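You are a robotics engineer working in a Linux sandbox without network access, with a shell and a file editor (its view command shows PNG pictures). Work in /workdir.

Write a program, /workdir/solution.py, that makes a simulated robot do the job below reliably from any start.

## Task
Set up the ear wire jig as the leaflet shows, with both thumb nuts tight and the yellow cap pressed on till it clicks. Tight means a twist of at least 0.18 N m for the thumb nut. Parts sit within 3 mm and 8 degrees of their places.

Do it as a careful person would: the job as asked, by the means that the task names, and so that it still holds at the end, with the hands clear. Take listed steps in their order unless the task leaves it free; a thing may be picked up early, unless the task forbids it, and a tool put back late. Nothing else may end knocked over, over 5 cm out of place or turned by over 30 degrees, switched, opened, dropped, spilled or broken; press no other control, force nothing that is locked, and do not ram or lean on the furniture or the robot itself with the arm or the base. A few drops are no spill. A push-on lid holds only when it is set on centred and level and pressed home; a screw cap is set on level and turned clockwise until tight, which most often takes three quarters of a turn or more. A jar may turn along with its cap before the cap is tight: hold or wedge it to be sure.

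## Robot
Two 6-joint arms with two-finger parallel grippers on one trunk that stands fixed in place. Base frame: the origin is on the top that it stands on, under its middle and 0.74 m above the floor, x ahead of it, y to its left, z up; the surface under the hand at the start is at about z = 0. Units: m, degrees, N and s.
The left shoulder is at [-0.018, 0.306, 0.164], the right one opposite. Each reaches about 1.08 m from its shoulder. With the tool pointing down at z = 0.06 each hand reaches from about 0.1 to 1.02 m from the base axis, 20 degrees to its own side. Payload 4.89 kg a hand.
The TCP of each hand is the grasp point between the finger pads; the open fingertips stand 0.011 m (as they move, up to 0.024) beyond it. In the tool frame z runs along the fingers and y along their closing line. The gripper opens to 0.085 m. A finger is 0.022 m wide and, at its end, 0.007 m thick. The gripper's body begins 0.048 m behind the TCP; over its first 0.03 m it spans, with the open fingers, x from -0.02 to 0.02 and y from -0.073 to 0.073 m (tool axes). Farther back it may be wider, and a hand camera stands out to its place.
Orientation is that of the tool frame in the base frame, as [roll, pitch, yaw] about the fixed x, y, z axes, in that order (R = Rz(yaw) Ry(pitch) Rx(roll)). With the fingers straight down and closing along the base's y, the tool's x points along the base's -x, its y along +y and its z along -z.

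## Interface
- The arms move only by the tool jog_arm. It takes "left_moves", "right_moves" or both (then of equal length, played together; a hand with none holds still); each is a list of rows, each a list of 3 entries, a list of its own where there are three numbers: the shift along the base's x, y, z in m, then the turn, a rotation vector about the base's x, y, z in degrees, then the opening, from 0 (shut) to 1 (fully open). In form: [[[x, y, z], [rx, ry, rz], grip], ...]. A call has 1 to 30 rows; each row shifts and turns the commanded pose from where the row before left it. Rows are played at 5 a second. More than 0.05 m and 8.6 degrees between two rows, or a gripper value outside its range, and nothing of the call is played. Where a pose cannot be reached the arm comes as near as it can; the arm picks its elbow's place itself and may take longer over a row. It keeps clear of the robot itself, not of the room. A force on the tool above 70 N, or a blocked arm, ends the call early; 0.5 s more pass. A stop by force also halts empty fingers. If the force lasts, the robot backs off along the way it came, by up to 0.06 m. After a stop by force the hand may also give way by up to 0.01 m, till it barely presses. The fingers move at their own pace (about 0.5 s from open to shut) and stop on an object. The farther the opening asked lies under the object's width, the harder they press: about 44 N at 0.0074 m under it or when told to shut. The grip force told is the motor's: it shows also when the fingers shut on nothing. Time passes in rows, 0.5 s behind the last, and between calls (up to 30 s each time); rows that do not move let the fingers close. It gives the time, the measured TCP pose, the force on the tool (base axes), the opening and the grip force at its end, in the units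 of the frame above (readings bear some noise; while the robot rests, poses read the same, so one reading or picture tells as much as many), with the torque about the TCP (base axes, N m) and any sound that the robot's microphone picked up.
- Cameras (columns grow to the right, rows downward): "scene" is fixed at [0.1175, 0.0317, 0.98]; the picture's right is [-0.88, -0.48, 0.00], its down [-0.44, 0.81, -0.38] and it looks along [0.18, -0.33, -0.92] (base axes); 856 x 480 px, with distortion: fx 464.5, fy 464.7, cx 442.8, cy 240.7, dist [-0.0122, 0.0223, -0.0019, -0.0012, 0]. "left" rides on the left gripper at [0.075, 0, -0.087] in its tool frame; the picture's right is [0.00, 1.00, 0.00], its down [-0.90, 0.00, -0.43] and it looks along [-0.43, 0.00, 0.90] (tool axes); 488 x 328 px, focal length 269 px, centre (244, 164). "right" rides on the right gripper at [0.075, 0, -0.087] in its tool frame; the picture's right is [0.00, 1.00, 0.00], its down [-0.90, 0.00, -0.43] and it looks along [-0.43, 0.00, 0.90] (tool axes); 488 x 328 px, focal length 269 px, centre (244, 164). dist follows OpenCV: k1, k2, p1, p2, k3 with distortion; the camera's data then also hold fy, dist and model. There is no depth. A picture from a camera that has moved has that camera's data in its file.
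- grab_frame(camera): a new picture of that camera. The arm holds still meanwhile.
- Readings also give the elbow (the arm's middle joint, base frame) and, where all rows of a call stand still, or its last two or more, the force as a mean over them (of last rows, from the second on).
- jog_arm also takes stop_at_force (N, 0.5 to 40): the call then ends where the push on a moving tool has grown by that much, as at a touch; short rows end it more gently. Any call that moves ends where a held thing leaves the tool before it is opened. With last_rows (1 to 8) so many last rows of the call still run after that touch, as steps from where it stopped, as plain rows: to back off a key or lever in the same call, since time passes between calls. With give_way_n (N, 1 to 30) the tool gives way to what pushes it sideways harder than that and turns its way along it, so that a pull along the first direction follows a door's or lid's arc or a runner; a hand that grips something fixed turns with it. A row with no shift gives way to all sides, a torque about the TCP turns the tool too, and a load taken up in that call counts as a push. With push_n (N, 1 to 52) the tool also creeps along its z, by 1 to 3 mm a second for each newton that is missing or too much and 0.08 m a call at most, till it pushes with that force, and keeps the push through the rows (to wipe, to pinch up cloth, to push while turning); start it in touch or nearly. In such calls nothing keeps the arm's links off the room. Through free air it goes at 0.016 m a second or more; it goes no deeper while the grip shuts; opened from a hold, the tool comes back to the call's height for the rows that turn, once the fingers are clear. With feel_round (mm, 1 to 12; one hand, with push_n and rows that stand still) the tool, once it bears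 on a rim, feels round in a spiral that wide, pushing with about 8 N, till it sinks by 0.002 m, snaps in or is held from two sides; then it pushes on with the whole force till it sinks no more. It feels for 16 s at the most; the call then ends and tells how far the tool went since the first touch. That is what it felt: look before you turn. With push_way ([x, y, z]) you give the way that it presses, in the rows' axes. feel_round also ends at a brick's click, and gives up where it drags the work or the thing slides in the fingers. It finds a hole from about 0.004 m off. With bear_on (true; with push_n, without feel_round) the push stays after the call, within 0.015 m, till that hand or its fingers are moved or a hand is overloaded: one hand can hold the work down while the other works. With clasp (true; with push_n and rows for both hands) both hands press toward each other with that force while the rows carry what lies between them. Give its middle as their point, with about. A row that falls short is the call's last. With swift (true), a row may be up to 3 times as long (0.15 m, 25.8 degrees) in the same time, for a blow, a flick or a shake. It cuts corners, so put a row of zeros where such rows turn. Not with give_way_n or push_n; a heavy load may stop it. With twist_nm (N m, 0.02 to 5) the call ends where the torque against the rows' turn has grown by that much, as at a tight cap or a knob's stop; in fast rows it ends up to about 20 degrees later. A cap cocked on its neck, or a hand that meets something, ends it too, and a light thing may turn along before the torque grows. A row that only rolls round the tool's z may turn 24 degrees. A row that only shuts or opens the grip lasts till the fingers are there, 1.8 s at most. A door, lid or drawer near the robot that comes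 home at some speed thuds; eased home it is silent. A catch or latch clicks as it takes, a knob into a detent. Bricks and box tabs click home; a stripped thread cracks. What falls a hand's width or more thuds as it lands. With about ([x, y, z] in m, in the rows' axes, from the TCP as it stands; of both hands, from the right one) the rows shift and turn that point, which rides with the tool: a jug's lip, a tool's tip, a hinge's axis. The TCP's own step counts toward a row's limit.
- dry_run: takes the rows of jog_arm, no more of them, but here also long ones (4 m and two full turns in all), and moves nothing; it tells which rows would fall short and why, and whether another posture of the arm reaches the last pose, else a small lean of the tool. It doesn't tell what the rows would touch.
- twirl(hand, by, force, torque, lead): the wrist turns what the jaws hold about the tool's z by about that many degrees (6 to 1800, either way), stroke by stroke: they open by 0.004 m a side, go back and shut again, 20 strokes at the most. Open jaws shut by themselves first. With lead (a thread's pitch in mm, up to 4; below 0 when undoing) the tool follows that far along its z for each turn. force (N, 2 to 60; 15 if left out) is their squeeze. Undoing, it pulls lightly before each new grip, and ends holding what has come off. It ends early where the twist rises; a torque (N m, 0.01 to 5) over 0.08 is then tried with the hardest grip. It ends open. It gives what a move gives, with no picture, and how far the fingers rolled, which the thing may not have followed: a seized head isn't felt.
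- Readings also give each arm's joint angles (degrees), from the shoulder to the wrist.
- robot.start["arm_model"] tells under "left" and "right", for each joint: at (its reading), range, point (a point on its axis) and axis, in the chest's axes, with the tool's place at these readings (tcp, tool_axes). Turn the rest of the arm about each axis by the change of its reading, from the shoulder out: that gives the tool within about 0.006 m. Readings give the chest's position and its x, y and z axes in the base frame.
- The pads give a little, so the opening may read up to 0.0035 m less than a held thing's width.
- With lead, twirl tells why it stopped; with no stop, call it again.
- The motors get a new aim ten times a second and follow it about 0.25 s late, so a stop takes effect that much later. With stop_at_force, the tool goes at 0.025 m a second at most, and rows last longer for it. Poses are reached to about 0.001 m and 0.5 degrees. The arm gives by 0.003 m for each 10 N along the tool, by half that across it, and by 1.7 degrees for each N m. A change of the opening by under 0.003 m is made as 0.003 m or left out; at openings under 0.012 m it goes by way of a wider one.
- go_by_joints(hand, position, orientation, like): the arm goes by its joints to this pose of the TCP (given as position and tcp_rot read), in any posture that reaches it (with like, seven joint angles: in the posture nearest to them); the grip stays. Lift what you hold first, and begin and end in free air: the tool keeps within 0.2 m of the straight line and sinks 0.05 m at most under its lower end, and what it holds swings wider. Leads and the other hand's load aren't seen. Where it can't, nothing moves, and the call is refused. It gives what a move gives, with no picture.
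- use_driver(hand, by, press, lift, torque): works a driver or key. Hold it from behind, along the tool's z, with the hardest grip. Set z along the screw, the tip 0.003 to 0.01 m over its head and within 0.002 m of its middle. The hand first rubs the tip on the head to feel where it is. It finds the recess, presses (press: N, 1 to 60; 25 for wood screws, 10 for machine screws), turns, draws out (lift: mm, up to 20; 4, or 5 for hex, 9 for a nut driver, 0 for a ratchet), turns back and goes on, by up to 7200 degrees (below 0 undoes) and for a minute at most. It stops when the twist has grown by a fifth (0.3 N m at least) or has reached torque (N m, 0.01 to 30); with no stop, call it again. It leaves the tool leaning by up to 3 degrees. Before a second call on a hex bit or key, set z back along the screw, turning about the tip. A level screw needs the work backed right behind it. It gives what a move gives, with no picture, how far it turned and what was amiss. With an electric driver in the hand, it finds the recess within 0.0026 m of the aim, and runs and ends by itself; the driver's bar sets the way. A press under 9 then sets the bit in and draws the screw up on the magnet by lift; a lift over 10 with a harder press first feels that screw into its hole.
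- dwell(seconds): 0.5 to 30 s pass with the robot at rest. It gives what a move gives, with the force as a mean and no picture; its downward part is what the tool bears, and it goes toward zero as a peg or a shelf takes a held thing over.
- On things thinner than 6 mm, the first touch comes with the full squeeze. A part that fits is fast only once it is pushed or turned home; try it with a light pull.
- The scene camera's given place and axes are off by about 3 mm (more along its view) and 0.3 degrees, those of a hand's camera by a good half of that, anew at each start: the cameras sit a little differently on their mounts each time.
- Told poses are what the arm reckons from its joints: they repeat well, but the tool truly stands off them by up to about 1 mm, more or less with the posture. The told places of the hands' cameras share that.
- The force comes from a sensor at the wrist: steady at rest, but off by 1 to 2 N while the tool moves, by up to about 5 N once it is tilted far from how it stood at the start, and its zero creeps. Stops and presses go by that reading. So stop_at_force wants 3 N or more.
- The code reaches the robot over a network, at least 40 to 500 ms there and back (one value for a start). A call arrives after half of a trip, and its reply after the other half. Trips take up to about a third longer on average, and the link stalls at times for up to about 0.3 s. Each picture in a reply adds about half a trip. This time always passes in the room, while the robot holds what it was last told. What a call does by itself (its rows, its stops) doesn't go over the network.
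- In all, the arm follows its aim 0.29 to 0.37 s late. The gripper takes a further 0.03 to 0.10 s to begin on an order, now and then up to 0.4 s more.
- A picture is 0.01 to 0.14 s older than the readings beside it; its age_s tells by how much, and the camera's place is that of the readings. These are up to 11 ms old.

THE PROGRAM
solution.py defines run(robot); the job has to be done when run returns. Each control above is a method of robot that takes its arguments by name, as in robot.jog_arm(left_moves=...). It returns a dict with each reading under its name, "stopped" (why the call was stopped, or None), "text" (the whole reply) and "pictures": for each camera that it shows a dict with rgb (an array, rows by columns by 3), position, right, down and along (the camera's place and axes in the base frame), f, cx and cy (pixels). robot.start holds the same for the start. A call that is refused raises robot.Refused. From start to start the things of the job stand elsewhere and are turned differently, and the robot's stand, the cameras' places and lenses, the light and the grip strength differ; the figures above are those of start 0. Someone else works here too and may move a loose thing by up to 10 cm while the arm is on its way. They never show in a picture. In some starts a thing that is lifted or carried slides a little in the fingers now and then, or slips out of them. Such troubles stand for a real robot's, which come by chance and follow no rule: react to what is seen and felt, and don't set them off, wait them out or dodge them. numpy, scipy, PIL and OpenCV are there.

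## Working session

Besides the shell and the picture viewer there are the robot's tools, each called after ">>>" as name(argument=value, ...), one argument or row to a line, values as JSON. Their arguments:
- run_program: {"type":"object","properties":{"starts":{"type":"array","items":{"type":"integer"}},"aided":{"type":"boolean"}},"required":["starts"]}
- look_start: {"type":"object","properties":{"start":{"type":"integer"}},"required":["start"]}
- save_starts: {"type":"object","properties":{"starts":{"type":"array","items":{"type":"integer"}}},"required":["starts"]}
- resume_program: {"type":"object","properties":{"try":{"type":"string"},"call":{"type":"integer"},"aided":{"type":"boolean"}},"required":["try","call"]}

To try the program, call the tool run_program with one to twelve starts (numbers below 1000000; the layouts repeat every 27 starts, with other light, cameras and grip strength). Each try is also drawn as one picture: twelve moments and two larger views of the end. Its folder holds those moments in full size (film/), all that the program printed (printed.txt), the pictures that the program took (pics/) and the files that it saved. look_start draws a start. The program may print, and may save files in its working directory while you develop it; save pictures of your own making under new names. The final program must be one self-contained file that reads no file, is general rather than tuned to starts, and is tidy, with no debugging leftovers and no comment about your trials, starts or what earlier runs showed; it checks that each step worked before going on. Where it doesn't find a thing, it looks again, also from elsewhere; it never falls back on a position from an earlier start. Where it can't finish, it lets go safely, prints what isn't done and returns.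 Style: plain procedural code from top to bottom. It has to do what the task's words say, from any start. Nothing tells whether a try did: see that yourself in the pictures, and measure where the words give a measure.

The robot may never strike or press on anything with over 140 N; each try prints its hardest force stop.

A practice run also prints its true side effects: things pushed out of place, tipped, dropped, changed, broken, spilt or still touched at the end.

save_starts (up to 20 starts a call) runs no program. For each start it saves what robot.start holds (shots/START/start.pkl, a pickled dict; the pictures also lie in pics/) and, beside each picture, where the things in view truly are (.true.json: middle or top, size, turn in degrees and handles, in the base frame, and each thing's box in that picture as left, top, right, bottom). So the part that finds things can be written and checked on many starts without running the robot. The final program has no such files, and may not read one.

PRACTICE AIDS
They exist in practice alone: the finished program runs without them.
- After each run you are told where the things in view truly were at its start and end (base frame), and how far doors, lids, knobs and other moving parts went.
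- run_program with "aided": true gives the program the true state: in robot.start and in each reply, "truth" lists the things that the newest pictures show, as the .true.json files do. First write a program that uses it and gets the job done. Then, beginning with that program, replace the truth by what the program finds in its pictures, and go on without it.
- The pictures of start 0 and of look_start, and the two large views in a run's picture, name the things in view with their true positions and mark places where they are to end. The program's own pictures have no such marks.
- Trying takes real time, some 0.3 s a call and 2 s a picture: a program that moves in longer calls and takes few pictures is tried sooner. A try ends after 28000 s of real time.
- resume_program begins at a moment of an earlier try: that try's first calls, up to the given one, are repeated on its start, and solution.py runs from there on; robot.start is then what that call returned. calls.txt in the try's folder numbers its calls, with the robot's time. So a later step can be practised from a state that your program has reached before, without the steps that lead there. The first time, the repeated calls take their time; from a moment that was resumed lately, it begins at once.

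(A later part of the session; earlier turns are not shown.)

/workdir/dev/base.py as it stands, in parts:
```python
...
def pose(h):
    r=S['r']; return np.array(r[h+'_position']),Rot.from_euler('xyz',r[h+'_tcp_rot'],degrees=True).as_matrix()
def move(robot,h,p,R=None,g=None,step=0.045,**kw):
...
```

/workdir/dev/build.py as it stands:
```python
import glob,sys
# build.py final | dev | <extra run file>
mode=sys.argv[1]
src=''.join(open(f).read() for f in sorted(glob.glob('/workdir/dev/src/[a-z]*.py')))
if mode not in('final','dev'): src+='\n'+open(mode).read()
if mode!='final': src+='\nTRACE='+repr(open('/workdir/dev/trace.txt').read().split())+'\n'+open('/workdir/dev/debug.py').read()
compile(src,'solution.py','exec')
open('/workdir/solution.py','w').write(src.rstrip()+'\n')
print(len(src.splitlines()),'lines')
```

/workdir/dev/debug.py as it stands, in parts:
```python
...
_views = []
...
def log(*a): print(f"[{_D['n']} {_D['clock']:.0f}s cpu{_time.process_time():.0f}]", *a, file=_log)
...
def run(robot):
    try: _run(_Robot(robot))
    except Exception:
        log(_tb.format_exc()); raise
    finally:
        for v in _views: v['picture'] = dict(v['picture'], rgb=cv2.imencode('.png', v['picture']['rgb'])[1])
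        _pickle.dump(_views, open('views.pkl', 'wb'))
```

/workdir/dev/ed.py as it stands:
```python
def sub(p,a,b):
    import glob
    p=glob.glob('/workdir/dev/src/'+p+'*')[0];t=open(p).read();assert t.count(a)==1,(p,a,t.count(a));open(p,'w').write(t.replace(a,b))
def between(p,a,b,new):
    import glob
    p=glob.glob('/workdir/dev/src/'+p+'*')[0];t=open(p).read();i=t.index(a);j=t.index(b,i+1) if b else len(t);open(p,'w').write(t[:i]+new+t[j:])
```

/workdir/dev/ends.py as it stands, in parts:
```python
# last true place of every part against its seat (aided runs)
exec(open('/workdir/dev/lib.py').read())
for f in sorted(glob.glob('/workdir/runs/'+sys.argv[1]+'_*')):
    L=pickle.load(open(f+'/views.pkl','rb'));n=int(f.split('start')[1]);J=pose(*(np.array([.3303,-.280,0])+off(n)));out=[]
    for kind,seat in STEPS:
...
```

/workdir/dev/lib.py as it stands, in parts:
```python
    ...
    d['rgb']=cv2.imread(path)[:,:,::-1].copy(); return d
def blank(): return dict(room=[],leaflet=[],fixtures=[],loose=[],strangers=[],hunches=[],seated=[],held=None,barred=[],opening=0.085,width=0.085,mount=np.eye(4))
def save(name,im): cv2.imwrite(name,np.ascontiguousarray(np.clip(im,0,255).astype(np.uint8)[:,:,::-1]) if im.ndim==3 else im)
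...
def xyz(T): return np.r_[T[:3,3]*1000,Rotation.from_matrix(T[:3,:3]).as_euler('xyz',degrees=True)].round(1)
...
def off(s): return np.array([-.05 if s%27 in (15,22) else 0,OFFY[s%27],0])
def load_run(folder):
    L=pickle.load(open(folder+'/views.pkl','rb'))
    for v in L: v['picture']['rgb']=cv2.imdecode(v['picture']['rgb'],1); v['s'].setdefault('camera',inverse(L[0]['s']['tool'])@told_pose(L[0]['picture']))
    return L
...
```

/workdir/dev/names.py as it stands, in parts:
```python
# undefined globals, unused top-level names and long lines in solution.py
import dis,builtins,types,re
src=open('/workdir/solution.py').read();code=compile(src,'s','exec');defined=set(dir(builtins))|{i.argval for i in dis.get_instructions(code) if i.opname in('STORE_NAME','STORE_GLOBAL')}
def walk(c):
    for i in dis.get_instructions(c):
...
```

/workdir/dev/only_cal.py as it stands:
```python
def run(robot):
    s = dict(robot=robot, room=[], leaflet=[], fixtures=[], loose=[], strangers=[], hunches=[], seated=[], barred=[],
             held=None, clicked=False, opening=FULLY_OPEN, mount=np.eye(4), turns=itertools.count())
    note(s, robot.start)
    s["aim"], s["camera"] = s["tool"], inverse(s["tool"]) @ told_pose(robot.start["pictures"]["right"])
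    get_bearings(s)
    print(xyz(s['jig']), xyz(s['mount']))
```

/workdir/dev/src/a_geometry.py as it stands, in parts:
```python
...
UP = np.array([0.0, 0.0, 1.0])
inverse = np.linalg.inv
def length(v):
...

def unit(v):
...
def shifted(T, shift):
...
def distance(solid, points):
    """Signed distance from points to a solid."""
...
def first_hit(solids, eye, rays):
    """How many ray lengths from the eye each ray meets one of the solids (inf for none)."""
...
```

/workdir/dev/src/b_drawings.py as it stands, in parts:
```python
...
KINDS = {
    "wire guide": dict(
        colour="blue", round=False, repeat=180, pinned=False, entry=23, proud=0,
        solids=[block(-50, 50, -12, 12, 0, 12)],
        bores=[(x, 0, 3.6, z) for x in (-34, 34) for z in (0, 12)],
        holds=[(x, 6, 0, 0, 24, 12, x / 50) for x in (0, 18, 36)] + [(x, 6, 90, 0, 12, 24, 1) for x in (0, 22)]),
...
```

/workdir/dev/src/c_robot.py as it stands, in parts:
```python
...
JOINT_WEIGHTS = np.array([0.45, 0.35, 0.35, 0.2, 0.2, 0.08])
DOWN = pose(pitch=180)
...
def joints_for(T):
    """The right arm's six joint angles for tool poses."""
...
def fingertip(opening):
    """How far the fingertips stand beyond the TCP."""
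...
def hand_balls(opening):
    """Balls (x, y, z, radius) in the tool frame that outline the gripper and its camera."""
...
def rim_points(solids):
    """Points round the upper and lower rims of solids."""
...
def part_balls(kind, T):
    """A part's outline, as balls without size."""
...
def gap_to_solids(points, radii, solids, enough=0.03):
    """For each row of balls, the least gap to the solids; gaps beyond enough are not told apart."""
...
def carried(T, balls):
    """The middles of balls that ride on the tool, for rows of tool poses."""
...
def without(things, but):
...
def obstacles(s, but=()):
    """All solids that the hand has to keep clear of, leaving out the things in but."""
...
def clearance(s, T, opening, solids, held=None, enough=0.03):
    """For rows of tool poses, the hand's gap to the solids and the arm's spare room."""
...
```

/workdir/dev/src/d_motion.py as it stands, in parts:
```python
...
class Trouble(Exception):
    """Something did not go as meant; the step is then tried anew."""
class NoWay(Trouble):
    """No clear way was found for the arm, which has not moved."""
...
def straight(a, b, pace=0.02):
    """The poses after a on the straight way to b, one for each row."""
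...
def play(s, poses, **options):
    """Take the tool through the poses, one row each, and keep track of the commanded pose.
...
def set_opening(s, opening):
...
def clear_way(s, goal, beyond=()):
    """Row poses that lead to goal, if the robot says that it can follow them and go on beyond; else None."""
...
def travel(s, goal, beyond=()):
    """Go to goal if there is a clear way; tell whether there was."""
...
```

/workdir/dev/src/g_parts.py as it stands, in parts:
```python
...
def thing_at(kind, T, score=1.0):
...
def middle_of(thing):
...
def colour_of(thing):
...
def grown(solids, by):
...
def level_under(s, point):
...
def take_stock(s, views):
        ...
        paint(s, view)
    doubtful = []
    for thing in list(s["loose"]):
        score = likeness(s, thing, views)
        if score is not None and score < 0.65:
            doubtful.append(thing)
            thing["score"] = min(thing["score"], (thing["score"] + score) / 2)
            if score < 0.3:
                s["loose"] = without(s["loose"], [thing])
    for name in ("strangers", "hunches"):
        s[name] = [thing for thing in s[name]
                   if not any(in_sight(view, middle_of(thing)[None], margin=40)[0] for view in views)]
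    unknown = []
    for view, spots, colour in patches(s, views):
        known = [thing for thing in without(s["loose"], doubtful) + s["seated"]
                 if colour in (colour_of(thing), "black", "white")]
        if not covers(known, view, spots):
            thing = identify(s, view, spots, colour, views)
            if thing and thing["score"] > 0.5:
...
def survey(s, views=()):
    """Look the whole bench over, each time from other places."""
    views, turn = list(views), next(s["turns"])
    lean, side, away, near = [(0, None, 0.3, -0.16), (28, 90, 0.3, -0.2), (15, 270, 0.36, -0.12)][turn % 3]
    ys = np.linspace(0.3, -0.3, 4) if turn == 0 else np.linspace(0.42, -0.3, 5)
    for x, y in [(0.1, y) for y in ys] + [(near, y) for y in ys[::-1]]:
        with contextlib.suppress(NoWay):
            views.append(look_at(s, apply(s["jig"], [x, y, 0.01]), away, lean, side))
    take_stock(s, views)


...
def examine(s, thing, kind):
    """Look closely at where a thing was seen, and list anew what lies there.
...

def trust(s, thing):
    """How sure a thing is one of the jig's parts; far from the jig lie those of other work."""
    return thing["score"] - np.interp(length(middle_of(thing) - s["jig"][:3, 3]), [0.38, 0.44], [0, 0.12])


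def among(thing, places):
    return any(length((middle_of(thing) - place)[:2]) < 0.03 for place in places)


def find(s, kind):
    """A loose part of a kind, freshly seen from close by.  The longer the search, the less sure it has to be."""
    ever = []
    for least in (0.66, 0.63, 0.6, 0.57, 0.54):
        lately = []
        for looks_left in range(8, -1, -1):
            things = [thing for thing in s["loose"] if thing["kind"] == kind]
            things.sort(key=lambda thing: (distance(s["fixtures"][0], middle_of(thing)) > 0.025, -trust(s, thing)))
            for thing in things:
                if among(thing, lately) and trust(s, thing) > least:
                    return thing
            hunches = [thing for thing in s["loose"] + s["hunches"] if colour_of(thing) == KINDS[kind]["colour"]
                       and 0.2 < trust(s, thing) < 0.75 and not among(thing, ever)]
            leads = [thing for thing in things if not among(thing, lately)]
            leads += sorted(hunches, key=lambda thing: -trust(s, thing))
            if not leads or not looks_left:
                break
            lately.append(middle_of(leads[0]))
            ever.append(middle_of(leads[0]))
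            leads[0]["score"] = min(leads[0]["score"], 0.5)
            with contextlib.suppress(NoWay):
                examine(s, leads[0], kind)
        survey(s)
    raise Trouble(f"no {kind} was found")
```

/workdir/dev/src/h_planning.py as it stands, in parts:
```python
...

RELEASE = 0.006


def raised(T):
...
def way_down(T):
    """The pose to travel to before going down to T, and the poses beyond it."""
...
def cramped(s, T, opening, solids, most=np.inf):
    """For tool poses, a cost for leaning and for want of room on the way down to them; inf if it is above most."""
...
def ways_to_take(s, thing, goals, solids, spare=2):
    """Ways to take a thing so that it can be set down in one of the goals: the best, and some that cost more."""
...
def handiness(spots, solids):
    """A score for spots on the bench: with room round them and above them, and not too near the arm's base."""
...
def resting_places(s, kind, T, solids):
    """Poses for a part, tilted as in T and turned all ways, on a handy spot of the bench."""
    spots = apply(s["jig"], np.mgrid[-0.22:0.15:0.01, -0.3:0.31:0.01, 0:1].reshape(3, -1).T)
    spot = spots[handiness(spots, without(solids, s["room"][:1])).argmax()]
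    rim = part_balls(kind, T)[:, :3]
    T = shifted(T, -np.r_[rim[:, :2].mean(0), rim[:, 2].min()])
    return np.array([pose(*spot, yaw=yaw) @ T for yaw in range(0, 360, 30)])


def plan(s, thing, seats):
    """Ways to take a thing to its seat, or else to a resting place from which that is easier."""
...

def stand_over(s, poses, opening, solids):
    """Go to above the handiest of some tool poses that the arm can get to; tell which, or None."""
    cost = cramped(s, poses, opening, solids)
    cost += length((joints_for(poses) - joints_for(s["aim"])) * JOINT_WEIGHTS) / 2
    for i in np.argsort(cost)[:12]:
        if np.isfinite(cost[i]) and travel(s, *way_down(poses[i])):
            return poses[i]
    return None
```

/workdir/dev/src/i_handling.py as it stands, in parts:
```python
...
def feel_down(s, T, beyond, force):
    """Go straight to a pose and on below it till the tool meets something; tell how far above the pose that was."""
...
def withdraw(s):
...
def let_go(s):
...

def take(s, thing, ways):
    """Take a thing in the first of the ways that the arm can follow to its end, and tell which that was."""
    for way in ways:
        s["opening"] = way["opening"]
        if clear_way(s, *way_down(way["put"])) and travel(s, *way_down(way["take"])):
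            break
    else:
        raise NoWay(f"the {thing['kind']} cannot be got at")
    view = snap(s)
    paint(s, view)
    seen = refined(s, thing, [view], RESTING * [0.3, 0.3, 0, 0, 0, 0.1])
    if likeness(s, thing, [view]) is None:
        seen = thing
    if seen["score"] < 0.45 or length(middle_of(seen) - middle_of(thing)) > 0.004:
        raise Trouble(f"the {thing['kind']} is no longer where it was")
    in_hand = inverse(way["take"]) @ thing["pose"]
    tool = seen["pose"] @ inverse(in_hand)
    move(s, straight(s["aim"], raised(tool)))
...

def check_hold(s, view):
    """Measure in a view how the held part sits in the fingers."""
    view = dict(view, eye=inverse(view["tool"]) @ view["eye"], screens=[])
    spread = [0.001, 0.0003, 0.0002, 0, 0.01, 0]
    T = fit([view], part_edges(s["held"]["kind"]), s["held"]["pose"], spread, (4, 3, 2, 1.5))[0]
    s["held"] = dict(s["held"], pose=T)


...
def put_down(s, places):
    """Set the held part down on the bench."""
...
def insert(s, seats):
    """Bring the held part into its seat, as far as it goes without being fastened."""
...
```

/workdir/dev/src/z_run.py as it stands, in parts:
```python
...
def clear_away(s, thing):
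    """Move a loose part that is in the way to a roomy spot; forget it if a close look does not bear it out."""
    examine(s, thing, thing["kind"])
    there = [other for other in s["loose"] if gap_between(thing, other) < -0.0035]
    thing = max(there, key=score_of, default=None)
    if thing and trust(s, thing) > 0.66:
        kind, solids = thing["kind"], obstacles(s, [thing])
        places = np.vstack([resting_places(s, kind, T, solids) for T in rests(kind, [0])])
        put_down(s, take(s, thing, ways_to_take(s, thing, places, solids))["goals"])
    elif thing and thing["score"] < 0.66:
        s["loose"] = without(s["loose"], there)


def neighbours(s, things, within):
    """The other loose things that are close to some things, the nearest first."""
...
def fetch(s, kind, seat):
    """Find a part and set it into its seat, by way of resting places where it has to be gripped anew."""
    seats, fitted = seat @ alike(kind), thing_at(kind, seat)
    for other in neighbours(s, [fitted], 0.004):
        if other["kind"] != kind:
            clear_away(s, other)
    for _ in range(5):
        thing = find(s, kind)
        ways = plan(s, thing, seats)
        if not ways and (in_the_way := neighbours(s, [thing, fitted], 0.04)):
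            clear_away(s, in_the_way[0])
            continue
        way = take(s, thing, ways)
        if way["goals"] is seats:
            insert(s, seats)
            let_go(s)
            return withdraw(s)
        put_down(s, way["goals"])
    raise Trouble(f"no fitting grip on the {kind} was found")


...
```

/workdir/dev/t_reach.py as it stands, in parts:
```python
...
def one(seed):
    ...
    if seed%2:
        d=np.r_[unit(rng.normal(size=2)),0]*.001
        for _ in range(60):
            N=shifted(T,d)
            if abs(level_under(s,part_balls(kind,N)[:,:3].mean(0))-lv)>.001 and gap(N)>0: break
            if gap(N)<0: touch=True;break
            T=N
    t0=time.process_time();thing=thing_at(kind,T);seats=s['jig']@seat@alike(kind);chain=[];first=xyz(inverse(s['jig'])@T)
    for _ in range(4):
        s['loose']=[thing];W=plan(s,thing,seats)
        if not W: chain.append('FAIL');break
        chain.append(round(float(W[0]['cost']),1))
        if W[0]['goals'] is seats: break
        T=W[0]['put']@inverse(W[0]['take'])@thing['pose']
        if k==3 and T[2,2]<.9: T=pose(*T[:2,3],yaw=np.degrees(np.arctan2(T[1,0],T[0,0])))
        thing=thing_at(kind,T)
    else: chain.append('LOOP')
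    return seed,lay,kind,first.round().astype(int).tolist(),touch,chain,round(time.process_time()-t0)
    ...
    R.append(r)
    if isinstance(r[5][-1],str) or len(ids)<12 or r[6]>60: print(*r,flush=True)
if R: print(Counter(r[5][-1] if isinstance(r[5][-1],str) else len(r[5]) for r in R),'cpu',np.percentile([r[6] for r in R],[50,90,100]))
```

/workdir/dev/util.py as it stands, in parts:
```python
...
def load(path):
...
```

View /workdir/dev/x.png

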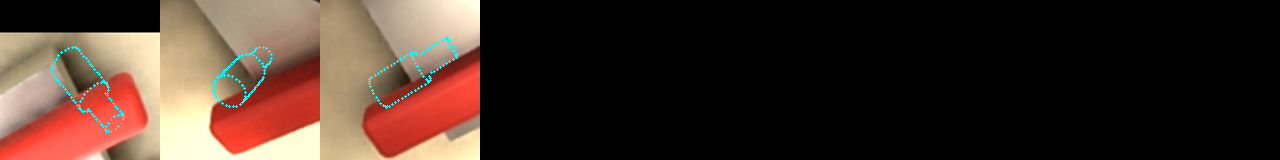

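```bash
cd /workdir && export OMP_NUM_THREADS=1; cat > /tmp/e.py <<'E'
exec(open('/workdir/dev/ed.py').read())
sub('h_','-0.3:0.31:0.01','-0.3:0.275:0.01')
between('g_','def trust(s, thing):',None,'''def among(thing, places):
    return sum(length((middle_of(thing) - place)[:2]) < 0.03 for place in places)


def trust(s, thing):
    """How sure a thing is one of the jig's parts: less so where a grip has failed, or far off among other work."""
    far_off = np.interp(length(middle_of(thing) - s["jig"][:3, 3]), [0.38, 0.44], [0, 0.12])
    return thing["score"] - far_off - min(0.04 * among(thing, s["letdowns"]), 0.16)


def find(s, kind):
    """A loose part of a kind, freshly seen from close by.  The longer the search, the less sure it has to be."""
    def turn(thing):
        on_the_jig = distance(s["fixtures"][0], middle_of(thing)) < 0.025
        return -trust(s, thing) - (on_the_jig and trust(s, thing) > 0.7)

    ever = []
    for least in (0.69, 0.65, 0.61, 0.57, 0.54):
        lately = []
        for looks_left in range(8, -1, -1):
            things = sorted((thing for thing in s["loose"] if thing["kind"] == kind), key=turn)
            leads = [thing for thing in things if not among(thing, lately)]
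            for thing in without(things, leads):
                if trust(s, thing) > (0.75 if leads and looks_left else least):
                    return thing
            leads += sorted((thing for thing in s["loose"] + s["hunches"] if colour_of(thing) == KINDS[kind]["colour"]
                             and 0.2 < trust(s, thing) < 0.75 and not among(thing, ever)), key=turn)
            if not leads or not looks_left:
                break
            lately.append(middle_of(leads[0]))
            ever.append(middle_of(leads[0]))
            leads[0]["score"] = min(leads[0]["score"], 0.5)
            with contextlib.suppress(NoWay):
                examine(s, leads[0], kind)
        survey(s)
    raise Trouble(f"no {kind} was found")


''')
sub('i_','''def take(s, thing, ways):
    """Take a thing in the first of the ways that the arm can follow to its end, and tell which that was."""
    for way in ways:
        s["opening"] = way["opening"]
        if clear_way(s, *way_down(way["put"])) and travel(s, *way_down(way["take"])):
            break
    else:
        raise NoWay(f"the {thing['kind']} cannot be got at")
''','''def take(s, thing, ways):
    """Take a thing in the first of the ways that the arm can follow to its end; tell which that was, or None."""
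    s["letdowns"].append(middle_of(thing))
    for way in ways:
        s["opening"] = way["opening"]
        if clear_way(s, *way_down(way["put"])) and travel(s, *way_down(way["take"])):
            break
    else:
        return None
''')
sub('i_','''    s["loose"] = without(s["loose"], [thing])
    stopped = play''','''    s["loose"] = without(s["loose"], [thing])
    s["letdowns"].pop()
    stopped = play''')
sub('i_','def check_hold(s, view):','''def shove(s, thing):
    """Push a part that cannot be gripped where it lies toward a handier spot, with the shut fingers."""
    s["opening"] = 0
    for poses, shift in ways_to_shove(s, thing):
        tool = stand_over(s, poses, 0, obstacles(s))
        if tool is not None:
            move(s, straight(s["aim"], raised(tool)))
            if feel_down(s, tool, 0, 5) < 0.002:
                play(s, straight(s["aim"], shifted(tool, shift), 0.003), stop_at_force=8)
                s["hunches"].append(thing_at(thing["kind"], shifted(thing["pose"], unit(shift) * SHOVE), 0.5))
            return withdraw(s)
    raise NoWay(f"the {thing['kind']} cannot be got at")


def check_hold(s, view):''')
sub('h_','RELEASE = 0.006\n','RELEASE = 0.006\nSHOVE = 0.04\n')
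sub('h_','def stand_over(','''def ways_to_shove(s, thing):
    """Ways to push a thing along, the most useful first: poses of the shut hand behind it, and the hand's shift."""
    solids, rim = obstacles(s, [thing]), rim_points(thing["solids"])
    middle = rim.mean(0)
    level = level_under(s, middle)
    around = [solid for solid in solids if rim_points([solid])[:, 2].max() > level + 0.002]
    headings = np.array([pose(yaw=yaw) for yaw in range(0, 360, 15)])
    for heading in headings[np.argsort(-handiness(middle + SHOVE * headings[:, :3, 0], around))]:
        ahead = heading[:3, 0]
        gaps = gap_to_solids(rim + np.linspace(0, SHOVE, 5)[:, None, None] * ahead, np.zeros(len(rim)), around)
        if gaps.min() < min(gaps[0] - 0.001, 0.002):
            continue
        rear = 0.2 - first_hit(grown(thing["solids"], 0.002), middle - 0.2 * ahead, ahead[None])[0]
        poses = np.array([heading @ pose(roll=roll, pitch=pitch) @ pose(yaw=yaw) @ DOWN for roll, pitch, yaw in
                          itertools.product(range(-45, 46, 15), range(-45, 46, 15), range(0, 360, 90))])
        poses = shifted(poses, middle * [1, 1, 0] - fingertip(0) * poses[:, :3, 2])
        poses = shifted(poses, np.outer(level + 0.0025 - carried(poses, hand_balls(0))[..., 2].min(1), UP))
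        for back in (0.012, 0.022):
            starts, shift = shifted(poses, -(rear + back) * ahead), (back + SHOVE - 0.009) * ahead
            for share in (0.5, 1):
                starts = starts[np.isfinite(cramped(s, shifted(starts, share * shift), 0, solids))]
            yield starts, shift


def stand_over(''')
sub('z_','''        put_down(s, take(s, thing, ways_to_take(s, thing, places, solids))["goals"])
''','''        if take(s, thing, ways_to_take(s, thing, places, solids)):
            put_down(s, places)
        else:
            shove(s, thing)
''')
between('z_','    for _ in range(5):\n        thing = find','    raise Trouble(f"no fitting grip','''    for attempt in range(6):
        thing = find(s, kind)
        way = take(s, thing, plan(s, thing, seats))
        if way and way["goals"] is seats:
            insert(s, seats)
            let_go(s)
            return withdraw(s)
        if way:
            put_down(s, way["goals"])
        elif attempt % 2 == 0 and (in_the_way := neighbours(s, [thing, fitted], 0.04)):
            with contextlib.suppress(NoWay):
                clear_away(s, in_the_way[0])
        else:
            shove(s, thing)
''')
sub('z_','''            with contextlib.suppress(NoWay):
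                clear_away(s, in_the_way[0])
''','''            clear_away(s, in_the_way[0])
''')
sub('z_','''hunches=[], seated=[], barred=[],
             held=None,''','''hunches=[], seated=[],
             barred=[], letdowns=[], held=None,''')
E
python /tmp/e.py; sed -i 's/hunches=\[\],seated/hunches=[],letdowns=[],seated/' dev/lib.py; sed -i 's/hunches=\[\], seated/hunches=[], letdowns=[], seated/' dev/only_cal.py
python - <<'E'
t=open('/workdir/dev/t_reach.py').read()
t=t.replace("for _ in range(4):\n        s['loose']","for _ in range(6):\n        s['loose']").replace("        if not W: chain.append('FAIL');break\n","""        if not W:
            for P,shift in ways_to_shove(s,thing):
                if len(P) and np.isfinite(cramped(s,P,0,obstacles(s))).any(): break
            else: chain.append('FAIL');break
            chain.append((unit(shift)[:2]*10).round().astype(int).tolist());T=shifted(thing['pose'],unit(shift)*SHOVE);b=part_balls(kind,T)[:,:3]
            thing=thing_at(kind,shifted(T,min(0,level_under(s,b.mean(0))-b[:,2].min())*UP));continue
""").replace("len(ids)<12","len(ids)<20")
open('/workdir/dev/t_reach.py','w').write(t)
E
python dev/t_reach.py '[11,13,15,19,21,33,47,96,104,124,39,30,65,14,42,101]'
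```

```text
11 3 thumb nut [-178, -113, 13, 143, 90, 0] False ['FAIL'] 2
13 24 stop peg [-77, -164, 6, 68, 90, 0] True ['FAIL'] 7
19 15 pivot cap [-145, -97, 11, -99, 90, 0] True ['FAIL'] 3
15 25 large former [-160, 28, 17, -124, 90, 0] True [[5, 9], 10.1, 5.9] 10
33 23 pivot cap [-89, -36, 11, -18, 90, 0] False ['FAIL'] 4
21 8 stop peg [-163, 5, 6, 105, 90, 0] False [[3, 10], 10.8, 8.2] 17
47 2 stop peg [-150, 123, 6, -168, 90, 0] False [11.9, 8.9, 1.9] 11
96 22 stop peg [-117, 178, 6, 113, 90, 0] False [12.6, 8.0] 10
104 18 stop peg [-117, -85, 6, -78, 90, 0] False [10.2, 8.9, 1.9] 10
39 26 nylon roller [-29, 52, 30, -49, 90, 0] True [[10, 0], 'FAIL'] 10
30 2 thumb nut [112, -64, 15, 180, 0, 52] False [10.7, 6.7] 2
124 23 stop peg [-112, 21, 6, 22, 90, 0] False [[-3, 10], 10.2, 8.2] 20
65 4 wire guide [-90, 154, 12, 180, 0, 135] True [15.5, 7.5] 13
14 4 stop peg [99, 36, 33, 180, 0, 73] False [11.2, 8.4] 11
42 2 stop peg [-19, -72, 53, -180, 0, -134] False [11.2, 8.3] 10
101 8 stop peg [32, -54, 53, 180, 0, 102] True ['FAIL'] 8
Counter({'FAIL': 6, 3: 5, 2: 5}) cpu [10. 15. 20.]
```

```bash
cd /workdir && export OMP_NUM_THREADS=1; cat > /tmp/d.py <<'E'
src=open('/workdir/dev/t_reach.py').read().split("ids=eval")[0]
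exec(src)
_w=ways_to_shove
def ways_to_shove(s,thing):
    print(xyz(thing['pose']),middle_of(thing))
    for P,sh in _w(s,thing):
        h,a=clearance(s,P,0,obstacles(s)) if len(P) else (np.zeros(1),np.zeros(1))
        print((unit(sh)*10).round().astype(int)[:2],len(P),round(h.max(),4),end='; ');yield P,sh
print(one(int(sys.argv[1])))
E
python /tmp/d.py 13; python /tmp/d.py 33;python /tmp/d.py 39
```

```text
[ 253.7 -443.4    6.3   68.    90.     0. ] [ 0.2624 -0.4649  0.0063]
[-7  7] 0 0.0; [-7  7] 0 0.0; [-9  5] 0 0.0; [-9  5] 0 0.0; [-10   3] 0 0.0; [-10   3] 0 0.0; [-10   0] 0 0.0; [-10   0] 0 0.0; [-10  -3] 0 0.0; [-10  -3] 0 0.0; [-5  9] 0 0.0; [-5  9] 0 0.0; [-9 -5] 0 0.0; [-9 -5] 0 0.0; [ 0 10] 0 0.0; [ 0 10] 0 0.0; [-3 10] 0 0.0; [-3 10] 0 0.0; [-7 -7] 0 0.0; [-7 -7] 0 0.0; [-5 -9] 0 0.0; [-5 -9] 0 0.0; [ -3 -10] 0 0.0; [ -3 -10] 0 0.0; (13, 24, 'stop peg', [-77, -164, 6, 68, 90, 0], True, ['FAIL'], 7)
[ 241.4 -366.3   10.6  -17.8   90.     0. ] [ 0.2475 -0.3643  0.0106]
[-10   3] 0 0.0; [-10   3] 0 0.0; [-10   0] 2 -0.01; [-10   0] 0 0.0; [-9  5] 0 0.0; [-9  5] 0 0.0; [-10  -3] 0 0.0; [-10  -3] 0 0.0; [-7  7] 0 0.0; [-7  7] 0 0.0; [-9 -5] 0 0.0; [-9 -5] 0 0.0; [-5  9] 0 0.0; [-5  9] 0 0.0; [-7 -7] 0 0.0; [-7 -7] 0 0.0; [-3 10] 0 0.0; [-3 10] 0 0.0; [-5 -9] 0 0.0; [-5 -9] 0 0.0; [ 0 10] 2 -0.0051; [ 0 10] 2 -0.0024; [ -3 -10] 0 0.0; [ -3 -10] 0 0.0; [  0 -10] 0 0.0; [  0 -10] 0 0.0; (33, 23, 'pivot cap', [-89, -36, 11, -18, 90, 0], False, ['FAIL'], 4)
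[ 301.8 -228.2   29.9  -48.9   90.     0. ] [ 0.3064 -0.223   0.0299]
[  3 -10] 2 -0.0058; [  3 -10] 0 0.0; [  0 -10] 15 -0.0052; [  0 -10] 3 -0.0056; [ -3 -10] 19 -0.0044; [ -3 -10] 6 -0.0056; [ 5 -9] 6 -0.0052; [ 5 -9] 2 -0.006; [-5 -9] 16 -0.0052; [-5 -9] 11 -0.0052; [ 7 -7] 14 -0.0044; [ 7 -7] 4 -0.0052; [10 -3] 14 -0.0012; [10 -3] 7 0.0; [-7 -7] 12 -0.0017; [-7 -7] 8 -0.0042; [ 9 -5] 13 -0.0044; [ 9 -5] 9 -0.0045; [10  0] 27 0.0025; [10  0] 24 0.0025; [ 341.8 -228.2   29.9  -48.9   90.     0. ] [ 0.3464 -0.223   0.0299]
[-5 -9] 4 -0.0045; [-5 -9] 3 -0.0047; [-7 -7] 7 -0.0036; [-7 -7] 1 -0.0045; [ -3 -10] 5 -0.0049; [ -3 -10] 0 0.0; [-9 -5] 2 -0.0016; [-9 -5] 0 0.0; [  0 -10] 2 -0.0058; [  0 -10] 0 0.0; [-10  -3] 2 -0.005; [-10  -3] 0 0.0; [  3 -10] 0 0.0; [  3 -10] 0 0.0; [-10   0] 6 -0.0018; [-10   0] 2 0.0004; (39, 26, 'nylon roller', [-29, 52, 30, -49, 90, 0], True, [[10, 0], 'FAIL'], 10)
```

```bash
cd /workdir && export OMP_NUM_THREADS=1; cat > /tmp/e.py <<'E'
exec(open('/workdir/dev/ed.py').read())
sub('i_','''    s["letdowns"].pop()\n''','')
sub('i_','s["letdowns"]','s["tried"]')
sub('g_','s["letdowns"]','s["tried"]')
sub('g_','less so where a grip has failed, or far off among other work','less so where a grip was tried, or far off among other work')
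sub('z_','letdowns=','tried=')
E
python /tmp/e.py; sed -i 's/letdowns=/tried=/' dev/lib.py dev/only_cal.py
cat > dev/stress.py <<'E'
# full job with drops put in on purpose
_insert, _find = insert, find
_rng = []
_seen = Counter()
def _r(s):
    if not _rng: _rng.append(np.random.default_rng(int(abs(s['jig'][0,3])*1e7)))
    return _rng[0]
def insert(s, seats):
    key = tuple(seats[0][:3,3].round(3)); _seen[key] += 1
    if _seen[key] == 1 and _r(s).random() < 0.55:
        poses = seats @ inverse(s['held']['pose'])
        cost = cramped(s, poses, s['held']['width'] + RELEASE, obstacles(s)) + length((joints_for(poses) - joints_for(s["aim"])) * JOINT_WEIGHTS) / 2
        way = clear_way(s, *way_down(poses[cost.argmin()]))
        if way:
            k = int(_r(s).random() * len(way))
            if k: move(s, way[:k])
            log('INJECT drop', s['held']['kind'], xyz(s['tool']))
            set_opening(s, s['held']['width'] + 0.008); set_opening(s, 0)
            raise Trouble('injected drop')
    return _insert(s, seats)
_n_shoved = []
def find(s, kind):
    thing = _find(s, kind)
    if thing['pose'][2,2] < 0.9 and len(_n_shoved) < 1 and _r(s).random() < 0.5:
        _n_shoved.append(1); log('INJECT shove', kind, xyz(thing['pose']))
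        with contextlib.suppress(NoWay): shove(s, thing)
        thing = _find(s, kind)
    return thing
E
echo "find take put_down insert tighten press as_seated recover survey feel_down do_step check_all shove clear_away straighten" > dev/trace.txt
python - <<'E'
t=open('/workdir/dev/debug.py').read()
t=t.replace("""        for v in _views: v['picture'] = dict(v['picture'], rgb=cv2.imencode('.png', v['picture']['rgb'])[1])
        _pickle.dump(_views, open('views.pkl', 'wb'))""","""        for v in _views: v['picture'] = dict(v['picture'], rgb=cv2.imencode('.png', v['picture']['rgb'])[1])
        for i in range(0, len(_views), 120): _pickle.dump(_views[i:i+120], open('views.pkl' if not i else f'views{i//120}.pkl', 'wb'))""")
open('/workdir/dev/debug.py','w').write(t)
t=open('/workdir/dev/lib.py').read()
t=t.replace("def load_run(folder):\n    L=pickle.load(open(folder+'/views.pkl','rb'))","def raw_run(folder): return sum((pickle.load(open(f,'rb')) for f in sorted(glob.glob(folder+'/views*.pkl'))),[])\ndef load_run(folder):\n    L=raw_run(folder)")
open('/workdir/dev/lib.py','w').write(t)
t=open('/workdir/dev/ends.py').read().replace("pickle.load(open(f+'/views.pkl','rb'))","raw_run(f)")
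open('/workdir/dev/ends.py','w').write(t)
E
python dev/build.py dev/stress.py; python dev/names.py 2>&1 | tail
```

```text
1863 lines
unused ['run'] long [308, 1121, 1477, 1760, 1785]
```

>>> run_program(
  starts=[162,164,170,172,175,177,181,184],
  aided=true,
)

```text
start 162: the program ran to its end; ended at 2562 s after 1210 calls; force stops 0; side effects: none; picture: runs/023_start162/film.png
truly, at the start (base frame, m): large former middle [0.427, -0.415, 0.017], turned -87.0 degrees; small former middle [0.226, -0.36, 0.017], turned 174.0 degrees; stop peg middle [0.214, -0.279, 0.017], turned 153.0 degrees; stop peg middle [0.495, -0.353, 0.017], turned 142.0 degrees; wire guide middle [0.182, -0.21, 0.006], turned 130.0 degrees; bending lever middle [0.445, -0.198, 0.013], turned 88.0 degrees; nylon roller middle [0.14, -0.134, 0.007], turned -178.0 degrees; thumb nut middle [0.377, -0.006, 0.008], turned 9.0 degrees; pivot cap middle [0.367, -0.066, 0.008], turned -39.0 degrees; ladybird eye middle [0.491, 0.106, 0.007], turned 90.0 degrees; ladybird head middle [0.427, 0.125, 0.006], turned -90.0 degrees; ladybird eye middle [0.491, 0.156, 0.007], turned 90.0 degrees; right wing case middle [0.312, 0.137, 0.006], turned -90.0 degrees; ladybird spot middle [0.491, 0.208, 0.007], turned 90.0 degrees; ladybird collar middle [0.426, 0.23, 0.006], turned -90.0 degrees; leaflet middle [0.625, -0.297, 0.133], turned -90.0 degrees
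truly, at the end (base frame, m): large former middle [0.305, -0.314, 0.023], turned -112.0 degrees; small former middle [0.339, -0.28, 0.023], turned 112.0 degrees; stop peg middle [0.338, -0.348, 0.023], turned -24.0 degrees; stop peg middle [0.305, -0.348, 0.023], turned -21.0 degrees; stop peg middle [0.304, -0.246, 0.023], turned -82.0 degrees; wire guide middle [0.317, -0.198, 0.026], turned 90.0 degrees; bending lever middle [0.377, -0.322, 0.033], turned -90.0 degrees; nylon roller middle [0.377, -0.291, 0.039], turned 137.0 degrees; thumb nut middle [0.351, -0.198, 0.039], turned -10.0 degrees; thumb nut middle [0.283, -0.198, 0.039], turned 15.0 degrees; pivot cap middle [0.377, -0.246, 0.04], turned -69.0 degrees; leaflet middle [0.63, 0.43, 0.133], turned -90.0 degrees
The jig is set up.

start 164: the program ran to its end; ended at 1718 s after 854 calls; force stops 0; side effects: none; picture: runs/023_start164/film.png
truly, at the start (base frame, m): large former middle [0.433, -0.58, 0.017], turned 89.0 degrees; small former middle [0.453, -0.821, 0.017], turned -54.0 degrees; stop peg middle [0.182, -0.683, 0.017], turned 67.0 degrees; stop peg middle [0.204, -0.818, 0.017], turned 86.0 degrees; stop peg middle [0.229, -0.666, 0.017], turned 124.0 degrees; wire guide middle [0.453, -0.699, 0.006], turned -68.0 degrees; bending lever middle [0.136, -0.258, 0.013], turned 176.0 degrees; pivot cap middle [0.209, -0.614, 0.008], turned 147.0 degrees; ladybird spot middle [0.491, -0.04, 0.007], turned 90.0 degrees; ladybird spot middle [0.491, -0.092, 0.007], turned 90.0 degrees; ladybird collar middle [0.427, -0.07, 0.006], turned -90.0 degrees; ladybird eye middle [0.491, -0.144, 0.007], turned 90.0 degrees; leaflet middle [0.63, 0.13, 0.133],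 turned -90.0 degrees; ladybird head middle [0.427, -0.175, 0.006], turned -90.0 degrees; ladybird eye middle [0.491, -0.194, 0.007], turned 90.0 degrees; left wing case middle [0.312, -0.067, 0.006], turned -90.0 degrees
truly, at the end (base frame, m): large former middle [0.305, -0.613, 0.023], turned -9.0 degrees; small former middle [0.338, -0.58, 0.023], turned 135.0 degrees; stop peg middle [0.338, -0.648, 0.023], turned 96.0 degrees; stop peg middle [0.304, -0.647, 0.023], turned 117.0 degrees; stop peg middle [0.304, -0.546, 0.023], turned 154.0 degrees; wire guide middle [0.317, -0.498, 0.026], turned -90.0 degrees; bending lever middle [0.378, -0.622, 0.033], turned -89.0 degrees; nylon roller middle [0.377, -0.59, 0.039], turned 38.0 degrees; thumb nut middle [0.351, -0.498, 0.039], turned 158.0 degrees; thumb nut middle [0.283, -0.498, 0.039], turned 70.0 degrees; pivot cap middle [0.377, -0.546, 0.04], turned 71.0 degrees; right wing case middle [0.312, -0.163, 0.006], turned -90.0 degrees; ladybird head middle [0.427, -0.175, 0.006], turned -90.0 degrees; ladybird leg middle [0.444, 0.408, 0.005], turned 0.0 degrees; ladybird leg middle [0.334, 0.408, 0.005], turned 0.0 degrees; left wing case middle [0.312, -0.067, 0.006], turned -90.0 degrees
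The jig is set up.

start 170: the program ran to its end; ended at 1979 s after 1101 calls; force stops 0; side effects: none; picture: runs/023_start170/film.png
truly, at the start (base frame, m): large former middle [0.459, -0.608, 0.017], turned -26.0 degrees; small former middle [0.201, -0.645, 0.017], turned -35.0 degrees; stop peg middle [0.202, -0.31, 0.017], turned -139.0 degrees; stop peg middle [0.414, -0.749, 0.017], turned 43.0 degrees; wire guide middle [0.27, -0.072, 0.006], turned -88.0 degrees; bending lever middle [0.472, -0.118, 0.013], turned 46.0 degrees; nylon roller middle [0.234, -0.262, 0.007], turned -21.0 degrees; thumb nut middle [0.069, -0.181, 0.008], turned 160.0 degrees; thumb nut middle [0.363, -0.117, 0.008], turned 164.0 degrees; pivot cap middle [0.305, -0.145, 0.008], turned -138.0 degrees; ladybird eye middle [0.491, 0.006, 0.007], turned 90.0 degrees; ladybird eye middle [0.491, 0.056, 0.007], turned 90.0 degrees; ladybird spot middle [0.491, 0.108, 0.007], turned 90.0 degrees; ladybird head middle [0.427, 0.025, 0.006], turned -90.0 degrees; ladybird spot middle [0.491, 0.16, 0.007], turned 90.0 degrees; ladybird collar middle [0.426, 0.13, 0.006], turned -90.0 degrees
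truly, at the end (base frame, m): large former middle [0.304, -0.414, 0.023], turned -49.0 degrees; small former middle [0.338, -0.38, 0.023], turned -171.0 degrees; stop peg middle [0.339, -0.448, 0.023], turned -109.0 degrees; stop peg middle [0.305, -0.346, 0.023], turned -138.0 degrees; stop peg middle [0.305, -0.448, 0.023], turned -119.0 degrees; wire guide middle [0.317, -0.298, 0.026], turned -90.0 degrees; bending lever middle [0.377, -0.422, 0.033], turned -90.0 degrees; nylon roller middle [0.378, -0.39, 0.039], turned 23.0 degrees; thumb nut middle [0.351, -0.298, 0.039], turned 65.0 degrees; thumb nut middle [0.283, -0.298, 0.039], turned 50.0 degrees; pivot cap middle [0.377, -0.346, 0.04], turned 178.0 degrees; ladybird feeler middle [0.456, 0.502, 0.005], turned 0.0 degrees; ladybird feeler middle [0.366, 0.502, 0.005], turned 0.0 degrees; ladybird leg middle [0.444, 0.561, 0.005], turned 0.0 degrees; leaflet middle [0.63, 0.33, 0.133], turned -90.0 degrees; ladybird leg middle [0.444, 0.608, 0.005], turned 0.0 degrees
The jig is set up.

start 172: the program ran to its end; ended at 2079 s after 918 calls; force stops 0; side effects: none; picture: runs/023_start172/film.png
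truly, at the start (base frame, m): large former middle [0.504, -0.766, 0.017], turned -147.0 degrees; small former middle [0.225, -0.661, 0.017], turned 154.0 degrees; stop peg middle [0.314, -0.847, 0.017], turned -120.0 degrees; stop peg middle [0.138, -0.834, 0.017], turned 121.0 degrees; stop peg middle [0.446, -0.641, 0.017], turned -85.0 degrees; wire guide middle [0.179, -0.489, 0.006], turned 119.0 degrees; bending lever middle [0.459, -0.495, 0.013], turned -102.0 degrees; nylon roller middle [0.487, -0.313, 0.007], turned -110.0 degrees; thumb nut middle [0.368, -0.203, 0.008], turned -138.0 degrees; thumb nut middle [0.332, -0.313, 0.008], turned 162.0 degrees; pivot cap middle [0.276, -0.333, 0.008], turned -1.0 degrees; ladybird eye middle [0.491, -0.044, 0.007], turned 90.0 degrees; ladybird eye middle [0.491, -0.094, 0.007], turned 90.0 degrees; ladybird spot middle [0.491, 0.008, 0.007], turned 90.0 degrees; ladybird head middle [0.427, -0.075, 0.006], turned -90.0 degrees; ladybird collar middle [0.426, 0.03, 0.006], turned -90.0 degrees
truly, at the end (base frame, m): large former middle [0.304, -0.514, 0.023], turned -147.0 degrees; small former middle [0.338, -0.48, 0.023], turned -161.0 degrees; stop peg middle [0.305, -0.446, 0.023], turned 166.0 degrees; stop peg middle [0.305, -0.548, 0.023], turned -166.0 degrees; stop peg middle [0.339, -0.548, 0.023], turned -85.0 degrees; wire guide middle [0.317, -0.398, 0.026], turned 90.0 degrees; bending lever middle [0.378, -0.523, 0.033], turned -90.0 degrees; nylon roller middle [0.377, -0.492, 0.039], turned -141.0 degrees; thumb nut middle [0.283, -0.398, 0.039], turned 37.0 degrees; thumb nut middle [0.351, -0.398, 0.039], turned 148.0 degrees; pivot cap middle [0.377, -0.446, 0.04], turned 30.0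 degrees; ladybird leg middle [0.444, 0.508, 0.005], turned 0.0 degrees; ladybird leg middle [0.444, 0.461, 0.005], turned 0.0 degrees; ladybird leg middle [0.334, 0.508, 0.005], turned 0.0 degrees; ladybird leg middle [0.334, 0.461, 0.005], turned 0.0 degrees; ladybird feeler middle [0.456, 0.402, 0.005], turned 0.0 degrees
The jig is set up.

start 175: the program ran to its end; ended at 2037 s after 988 calls; force stops 0; side effects: none; picture: runs/023_start175/film.png
truly, at the start (base frame, m): large former middle [0.418, -0.766, 0.017], turned 164.0 degrees; small former middle [0.458, -0.584, 0.017], turned -13.0 degrees; stop peg middle [0.361, -0.793, 0.017], turned 77.0 degrees; stop peg middle [0.442, -0.491, 0.017], turned 138.0 degrees; stop peg middle [0.242, -0.631, 0.006], turned 92.0 degrees; bending lever middle [0.223, -0.365, 0.013], turned -107.0 degrees; nylon roller middle [0.422, -0.189, 0.007], turned 152.0 degrees; thumb nut middle [0.426, -0.3, 0.008], turned 116.0 degrees; thumb nut middle [0.445, -0.413, 0.008], turned 68.0 degrees; ladybird eye middle [0.491, 0.006, 0.007], turned 90.0 degrees; ladybird eye middle [0.491, -0.044, 0.007], turned 90.0 degrees; ladybird head middle [0.427, -0.025, 0.006], turned -90.0 degrees; ladybird spot middle [0.491, 0.058, 0.007], turned 90.0 degrees; ladybird collar middle [0.426, 0.08, 0.006], turned -90.0 degrees; ladybird spot middle [0.491, 0.11, 0.007], turned 90.0 degrees; right wing case middle [0.312, -0.013, 0.006], turned -90.0 degrees
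truly, at the end (base frame, m): large former middle [0.304, -0.464, 0.023], turned -179.0 degrees; small former middle [0.338, -0.43, 0.023], turned 3.0 degrees; stop peg middle [0.304, -0.498, 0.023], turned 78.0 degrees; stop peg middle [0.304, -0.395, 0.023], turned 139.0 degrees; stop peg middle [0.339, -0.498, 0.023], turned 176.0 degrees; wire guide middle [0.318, -0.348, 0.026], turned 90.0 degrees; bending lever middle [0.378, -0.472, 0.033], turned -90.0 degrees; nylon roller middle [0.378, -0.441, 0.039], turned 110.0 degrees; thumb nut middle [0.351, -0.348, 0.039], turned 112.0 degrees; thumb nut middle [0.283, -0.348, 0.039], turned -38.0 degrees; pivot cap middle [0.377, -0.396, 0.04], turned 58.0 degrees; ladybird leg middle [0.444, 0.511, 0.005], turned 0.0 degrees; ladybird feeler middle [0.456, 0.452, 0.005], turned 0.0 degrees; ladybird leg middle [0.444, 0.558, 0.005], turned 0.0 degrees; ladybird feeler middle [0.366, 0.452, 0.005], turned 0.0 degrees; ladybird leg middle [0.334, 0.511, 0.005], turned 0.0 degrees
The jig is set up.

start 177: the program ran to its end; ended at 2828 s after 1130 calls; force stops 6, the hardest at 73 N; side effects: none; picture: runs/023_start177/film.png
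truly, at the start (base frame, m): large former middle [0.365, -0.693, 0.017], turned 91.0 degrees; small former middle [0.173, -0.502, 0.017], turned -23.0 degrees; stop peg middle [0.436, -0.563, 0.017], turned 52.0 degrees; stop peg middle [0.36, -0.577, 0.006], turned 86.0 degrees; wire guide middle [0.235, -0.183, 0.006], turned -13.0 degrees; bending lever middle [0.391, -0.379, 0.013], turned -93.0 degrees; nylon roller middle [0.38, -0.174, 0.007], turned -129.0 degrees; thumb nut middle [0.318, -0.207, 0.008], turned 48.0 degrees; thumb nut middle [0.428, -0.191, 0.008], turned -161.0 degrees; pivot cap middle [0.131, -0.262, 0.008], turned -55.0 degrees; ladybird eye middle [0.441, 0.006, 0.007], turned 90.0 degrees; leaflet middle [0.567, -0.307, 0.133], turned -88.0 degrees; ladybird head middle [0.377, 0.025, 0.006], turned -90.0 degrees; ladybird eye middle [0.441, 0.056, 0.007], turned 90.0 degrees; ladybird spot middle [0.441, 0.108, 0.007], turned 90.0 degrees; right wing case middle [0.262, 0.037, 0.006], turned -90.0 degrees
truly, at the end (base frame, m): small former middle [0.288, -0.38, 0.023], turned 7.0 degrees; stop peg middle [0.436, -0.457, 0.017], turned 69.0 degrees; stop peg middle [0.436, -0.563, 0.017], turned 52.0 degrees; stop peg middle [0.36, -0.577, 0.006], turned 86.0 degrees; wire guide middle [0.267, -0.298, 0.026], turned -90.0 degrees; bending lever middle [0.328, -0.423, 0.033], turned -90.0 degrees; nylon roller middle [0.328, -0.391, 0.039], turned -174.0 degrees; thumb nut middle [0.233, -0.298, 0.039], turned -6.0 degrees; thumb nut middle [0.301, -0.298, 0.039], turned -177.0 degrees; pivot cap middle [0.327, -0.346, 0.04], turned 12.0 degrees; leaflet middle [0.58, 0.33, 0.133], turned -90.0 degrees; leaflet middle [0.567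, -0.307, 0.133], turned -88.0 degrees; ladybird feeler middle [0.406, 0.502, 0.005], turned 0.0 degrees
Stopped, as the arm fell short.  Not fitted: large former, stop peg, stop peg, stop peg.

start 181: the program ran to its end; ended at 4820 s after 2287 calls; force stops 0; side effects: none; picture: runs/023_start181/film.png
truly, at the start (base frame, m): large former middle [0.32, -0.69, 0.017], turned 116.0 degrees; small former middle [0.235, -0.651, 0.011], turned 106.0 degrees; stop peg middle [0.368, -0.651, 0.017], turned -32.0 degrees; stop peg middle [0.23, -0.267, 0.006], turned 91.0 degrees; stop peg middle [0.195, -0.361, 0.017], turned -95.0 degrees; wire guide middle [0.182, -0.081, 0.006], turned -161.0 degrees; bending lever middle [0.462, -0.274, 0.013], turned -86.0 degrees; nylon roller middle [0.451, -0.021, 0.007], turned 160.0 degrees; thumb nut middle [0.391, -0.18, 0.008], turned 161.0 degrees; thumb nut middle [0.422, -0.112, 0.008], turned -34.0 degrees; pivot cap middle [0.175, -0.178, 0.008], turned 11.0 degrees; leaflet middle [0.613, -0.288, 0.133], turned -93.0 degrees; ladybird eye middle [0.491, 0.056, 0.007], turned 90.0 degrees; ladybird head middle [0.427, 0.075, 0.006], turned -90.0 degrees; ladybird eye middle [0.491, 0.106, 0.007], turned 90.0 degrees; right wing case middle [0.312, 0.087, 0.006], turned -90.0 degrees
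truly, at the end (base frame, m): large former middle [0.342, -0.458, 0.017], turned -105.0 degrees; small former middle [0.338, -0.329, 0.023], turned -142.0 degrees; stop peg middle [0.368, -0.651, 0.017], turned -32.0 degrees; stop peg middle [0.23, -0.267, 0.006], turned 91.0 degrees; stop peg middle [0.195, -0.361, 0.017], turned -95.0 degrees; wire guide middle [0.317, -0.247, 0.026], turned 90.0 degrees; bending lever middle [0.378, -0.373, 0.033], turned -90.0 degrees; nylon roller middle [0.377, -0.342, 0.039], turned 101.0 degrees; thumb nut middle [0.283, -0.248, 0.039], turned 141.0 degrees; thumb nut middle [0.351, -0.248, 0.039], turned -57.0 degrees; pivot cap middle [0.377, -0.296, 0.04], turned -18.0 degrees; leaflet middle [0.63, 0.38, 0.133], turned -90.0 degrees; leaflet middle [0.613, -0.288, 0.133], turned -93.0 degrees
Stopped, as the large former cannot be got at.  Not fitted: large former, stop peg, stop peg, stop peg.

start 184: the program ran to its end; ended at 4779 s after 2085 calls; force stops 0; side effects: none; picture: runs/023_start184/film.png
truly, at the start (base frame, m): large former middle [0.39, -0.826, 0.017], turned -153.0 degrees; small former middle [0.151, -0.734, 0.017], turned 132.0 degrees; stop peg middle [0.354, -0.78, 0.017], turned 84.0 degrees; stop peg middle [0.322, -0.97, 0.017], turned 169.0 degrees; stop peg middle [0.193, -0.759, 0.017], turned 19.0 degrees; wire guide middle [0.398, -0.479, 0.006], turned 11.0 degrees; bending lever middle [0.414, -0.674, 0.013], turned -101.0 degrees; thumb nut middle [0.103, -0.716, 0.008], turned 1.0 degrees; thumb nut middle [0.237, -0.287, 0.008], turned 130.0 degrees; pivot cap middle [0.297, -0.339, 0.008], turned 13.0 degrees; leaflet middle [0.58, 0.08, 0.133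], turned -90.0 degrees; ladybird spot middle [0.441, -0.09, 0.007], turned 90.0 degrees; ladybird spot middle [0.441, -0.142, 0.007], turned 90.0 degrees; ladybird collar middle [0.377, -0.12, 0.006], turned -90.0 degrees; ladybird eye middle [0.441, -0.194, 0.007], turned 90.0 degrees; ladybird eye middle [0.441, -0.244, 0.007], turned 90.0 degrees
truly, at the end (base frame, m): large former middle [0.255, -0.664, 0.023], turned -166.0 degrees; small former middle [0.289, -0.63, 0.023], turned 162.0 degrees; stop peg middle [0.289, -0.698, 0.023], turned 83.0 degrees; stop peg middle [0.254, -0.596, 0.023], turned 176.0 degrees; stop peg middle [0.254, -0.698, 0.023], turned -64.0 degrees; wire guide middle [0.267, -0.548, 0.026], turned 90.0 degrees; bending lever middle [0.328, -0.672, 0.033], turned -90.0 degrees; nylon roller middle [0.328, -0.641, 0.039], turned -149.0 degrees; thumb nut middle [0.233, -0.548, 0.039], turned 69.0 degrees; thumb nut middle [0.301, -0.548, 0.039], turned 127.0 degrees; pivot cap middle [0.327, -0.596, 0.04], turned -11.0 degrees; right wing case middle [0.262, -0.213, 0.006], turned -90.0 degrees; ladybird head middle [0.377, -0.225, 0.006], turned -90.0 degrees; left wing case middle [0.262, -0.117, 0.006], turned -90.0 degrees; ladybird eye middle [0.441, -0.244, 0.007], turned 90.0 degrees; ladybird eye middle [0.441, -0.194, 0.007], turned 90.0 degrees
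The jig is set up.
```

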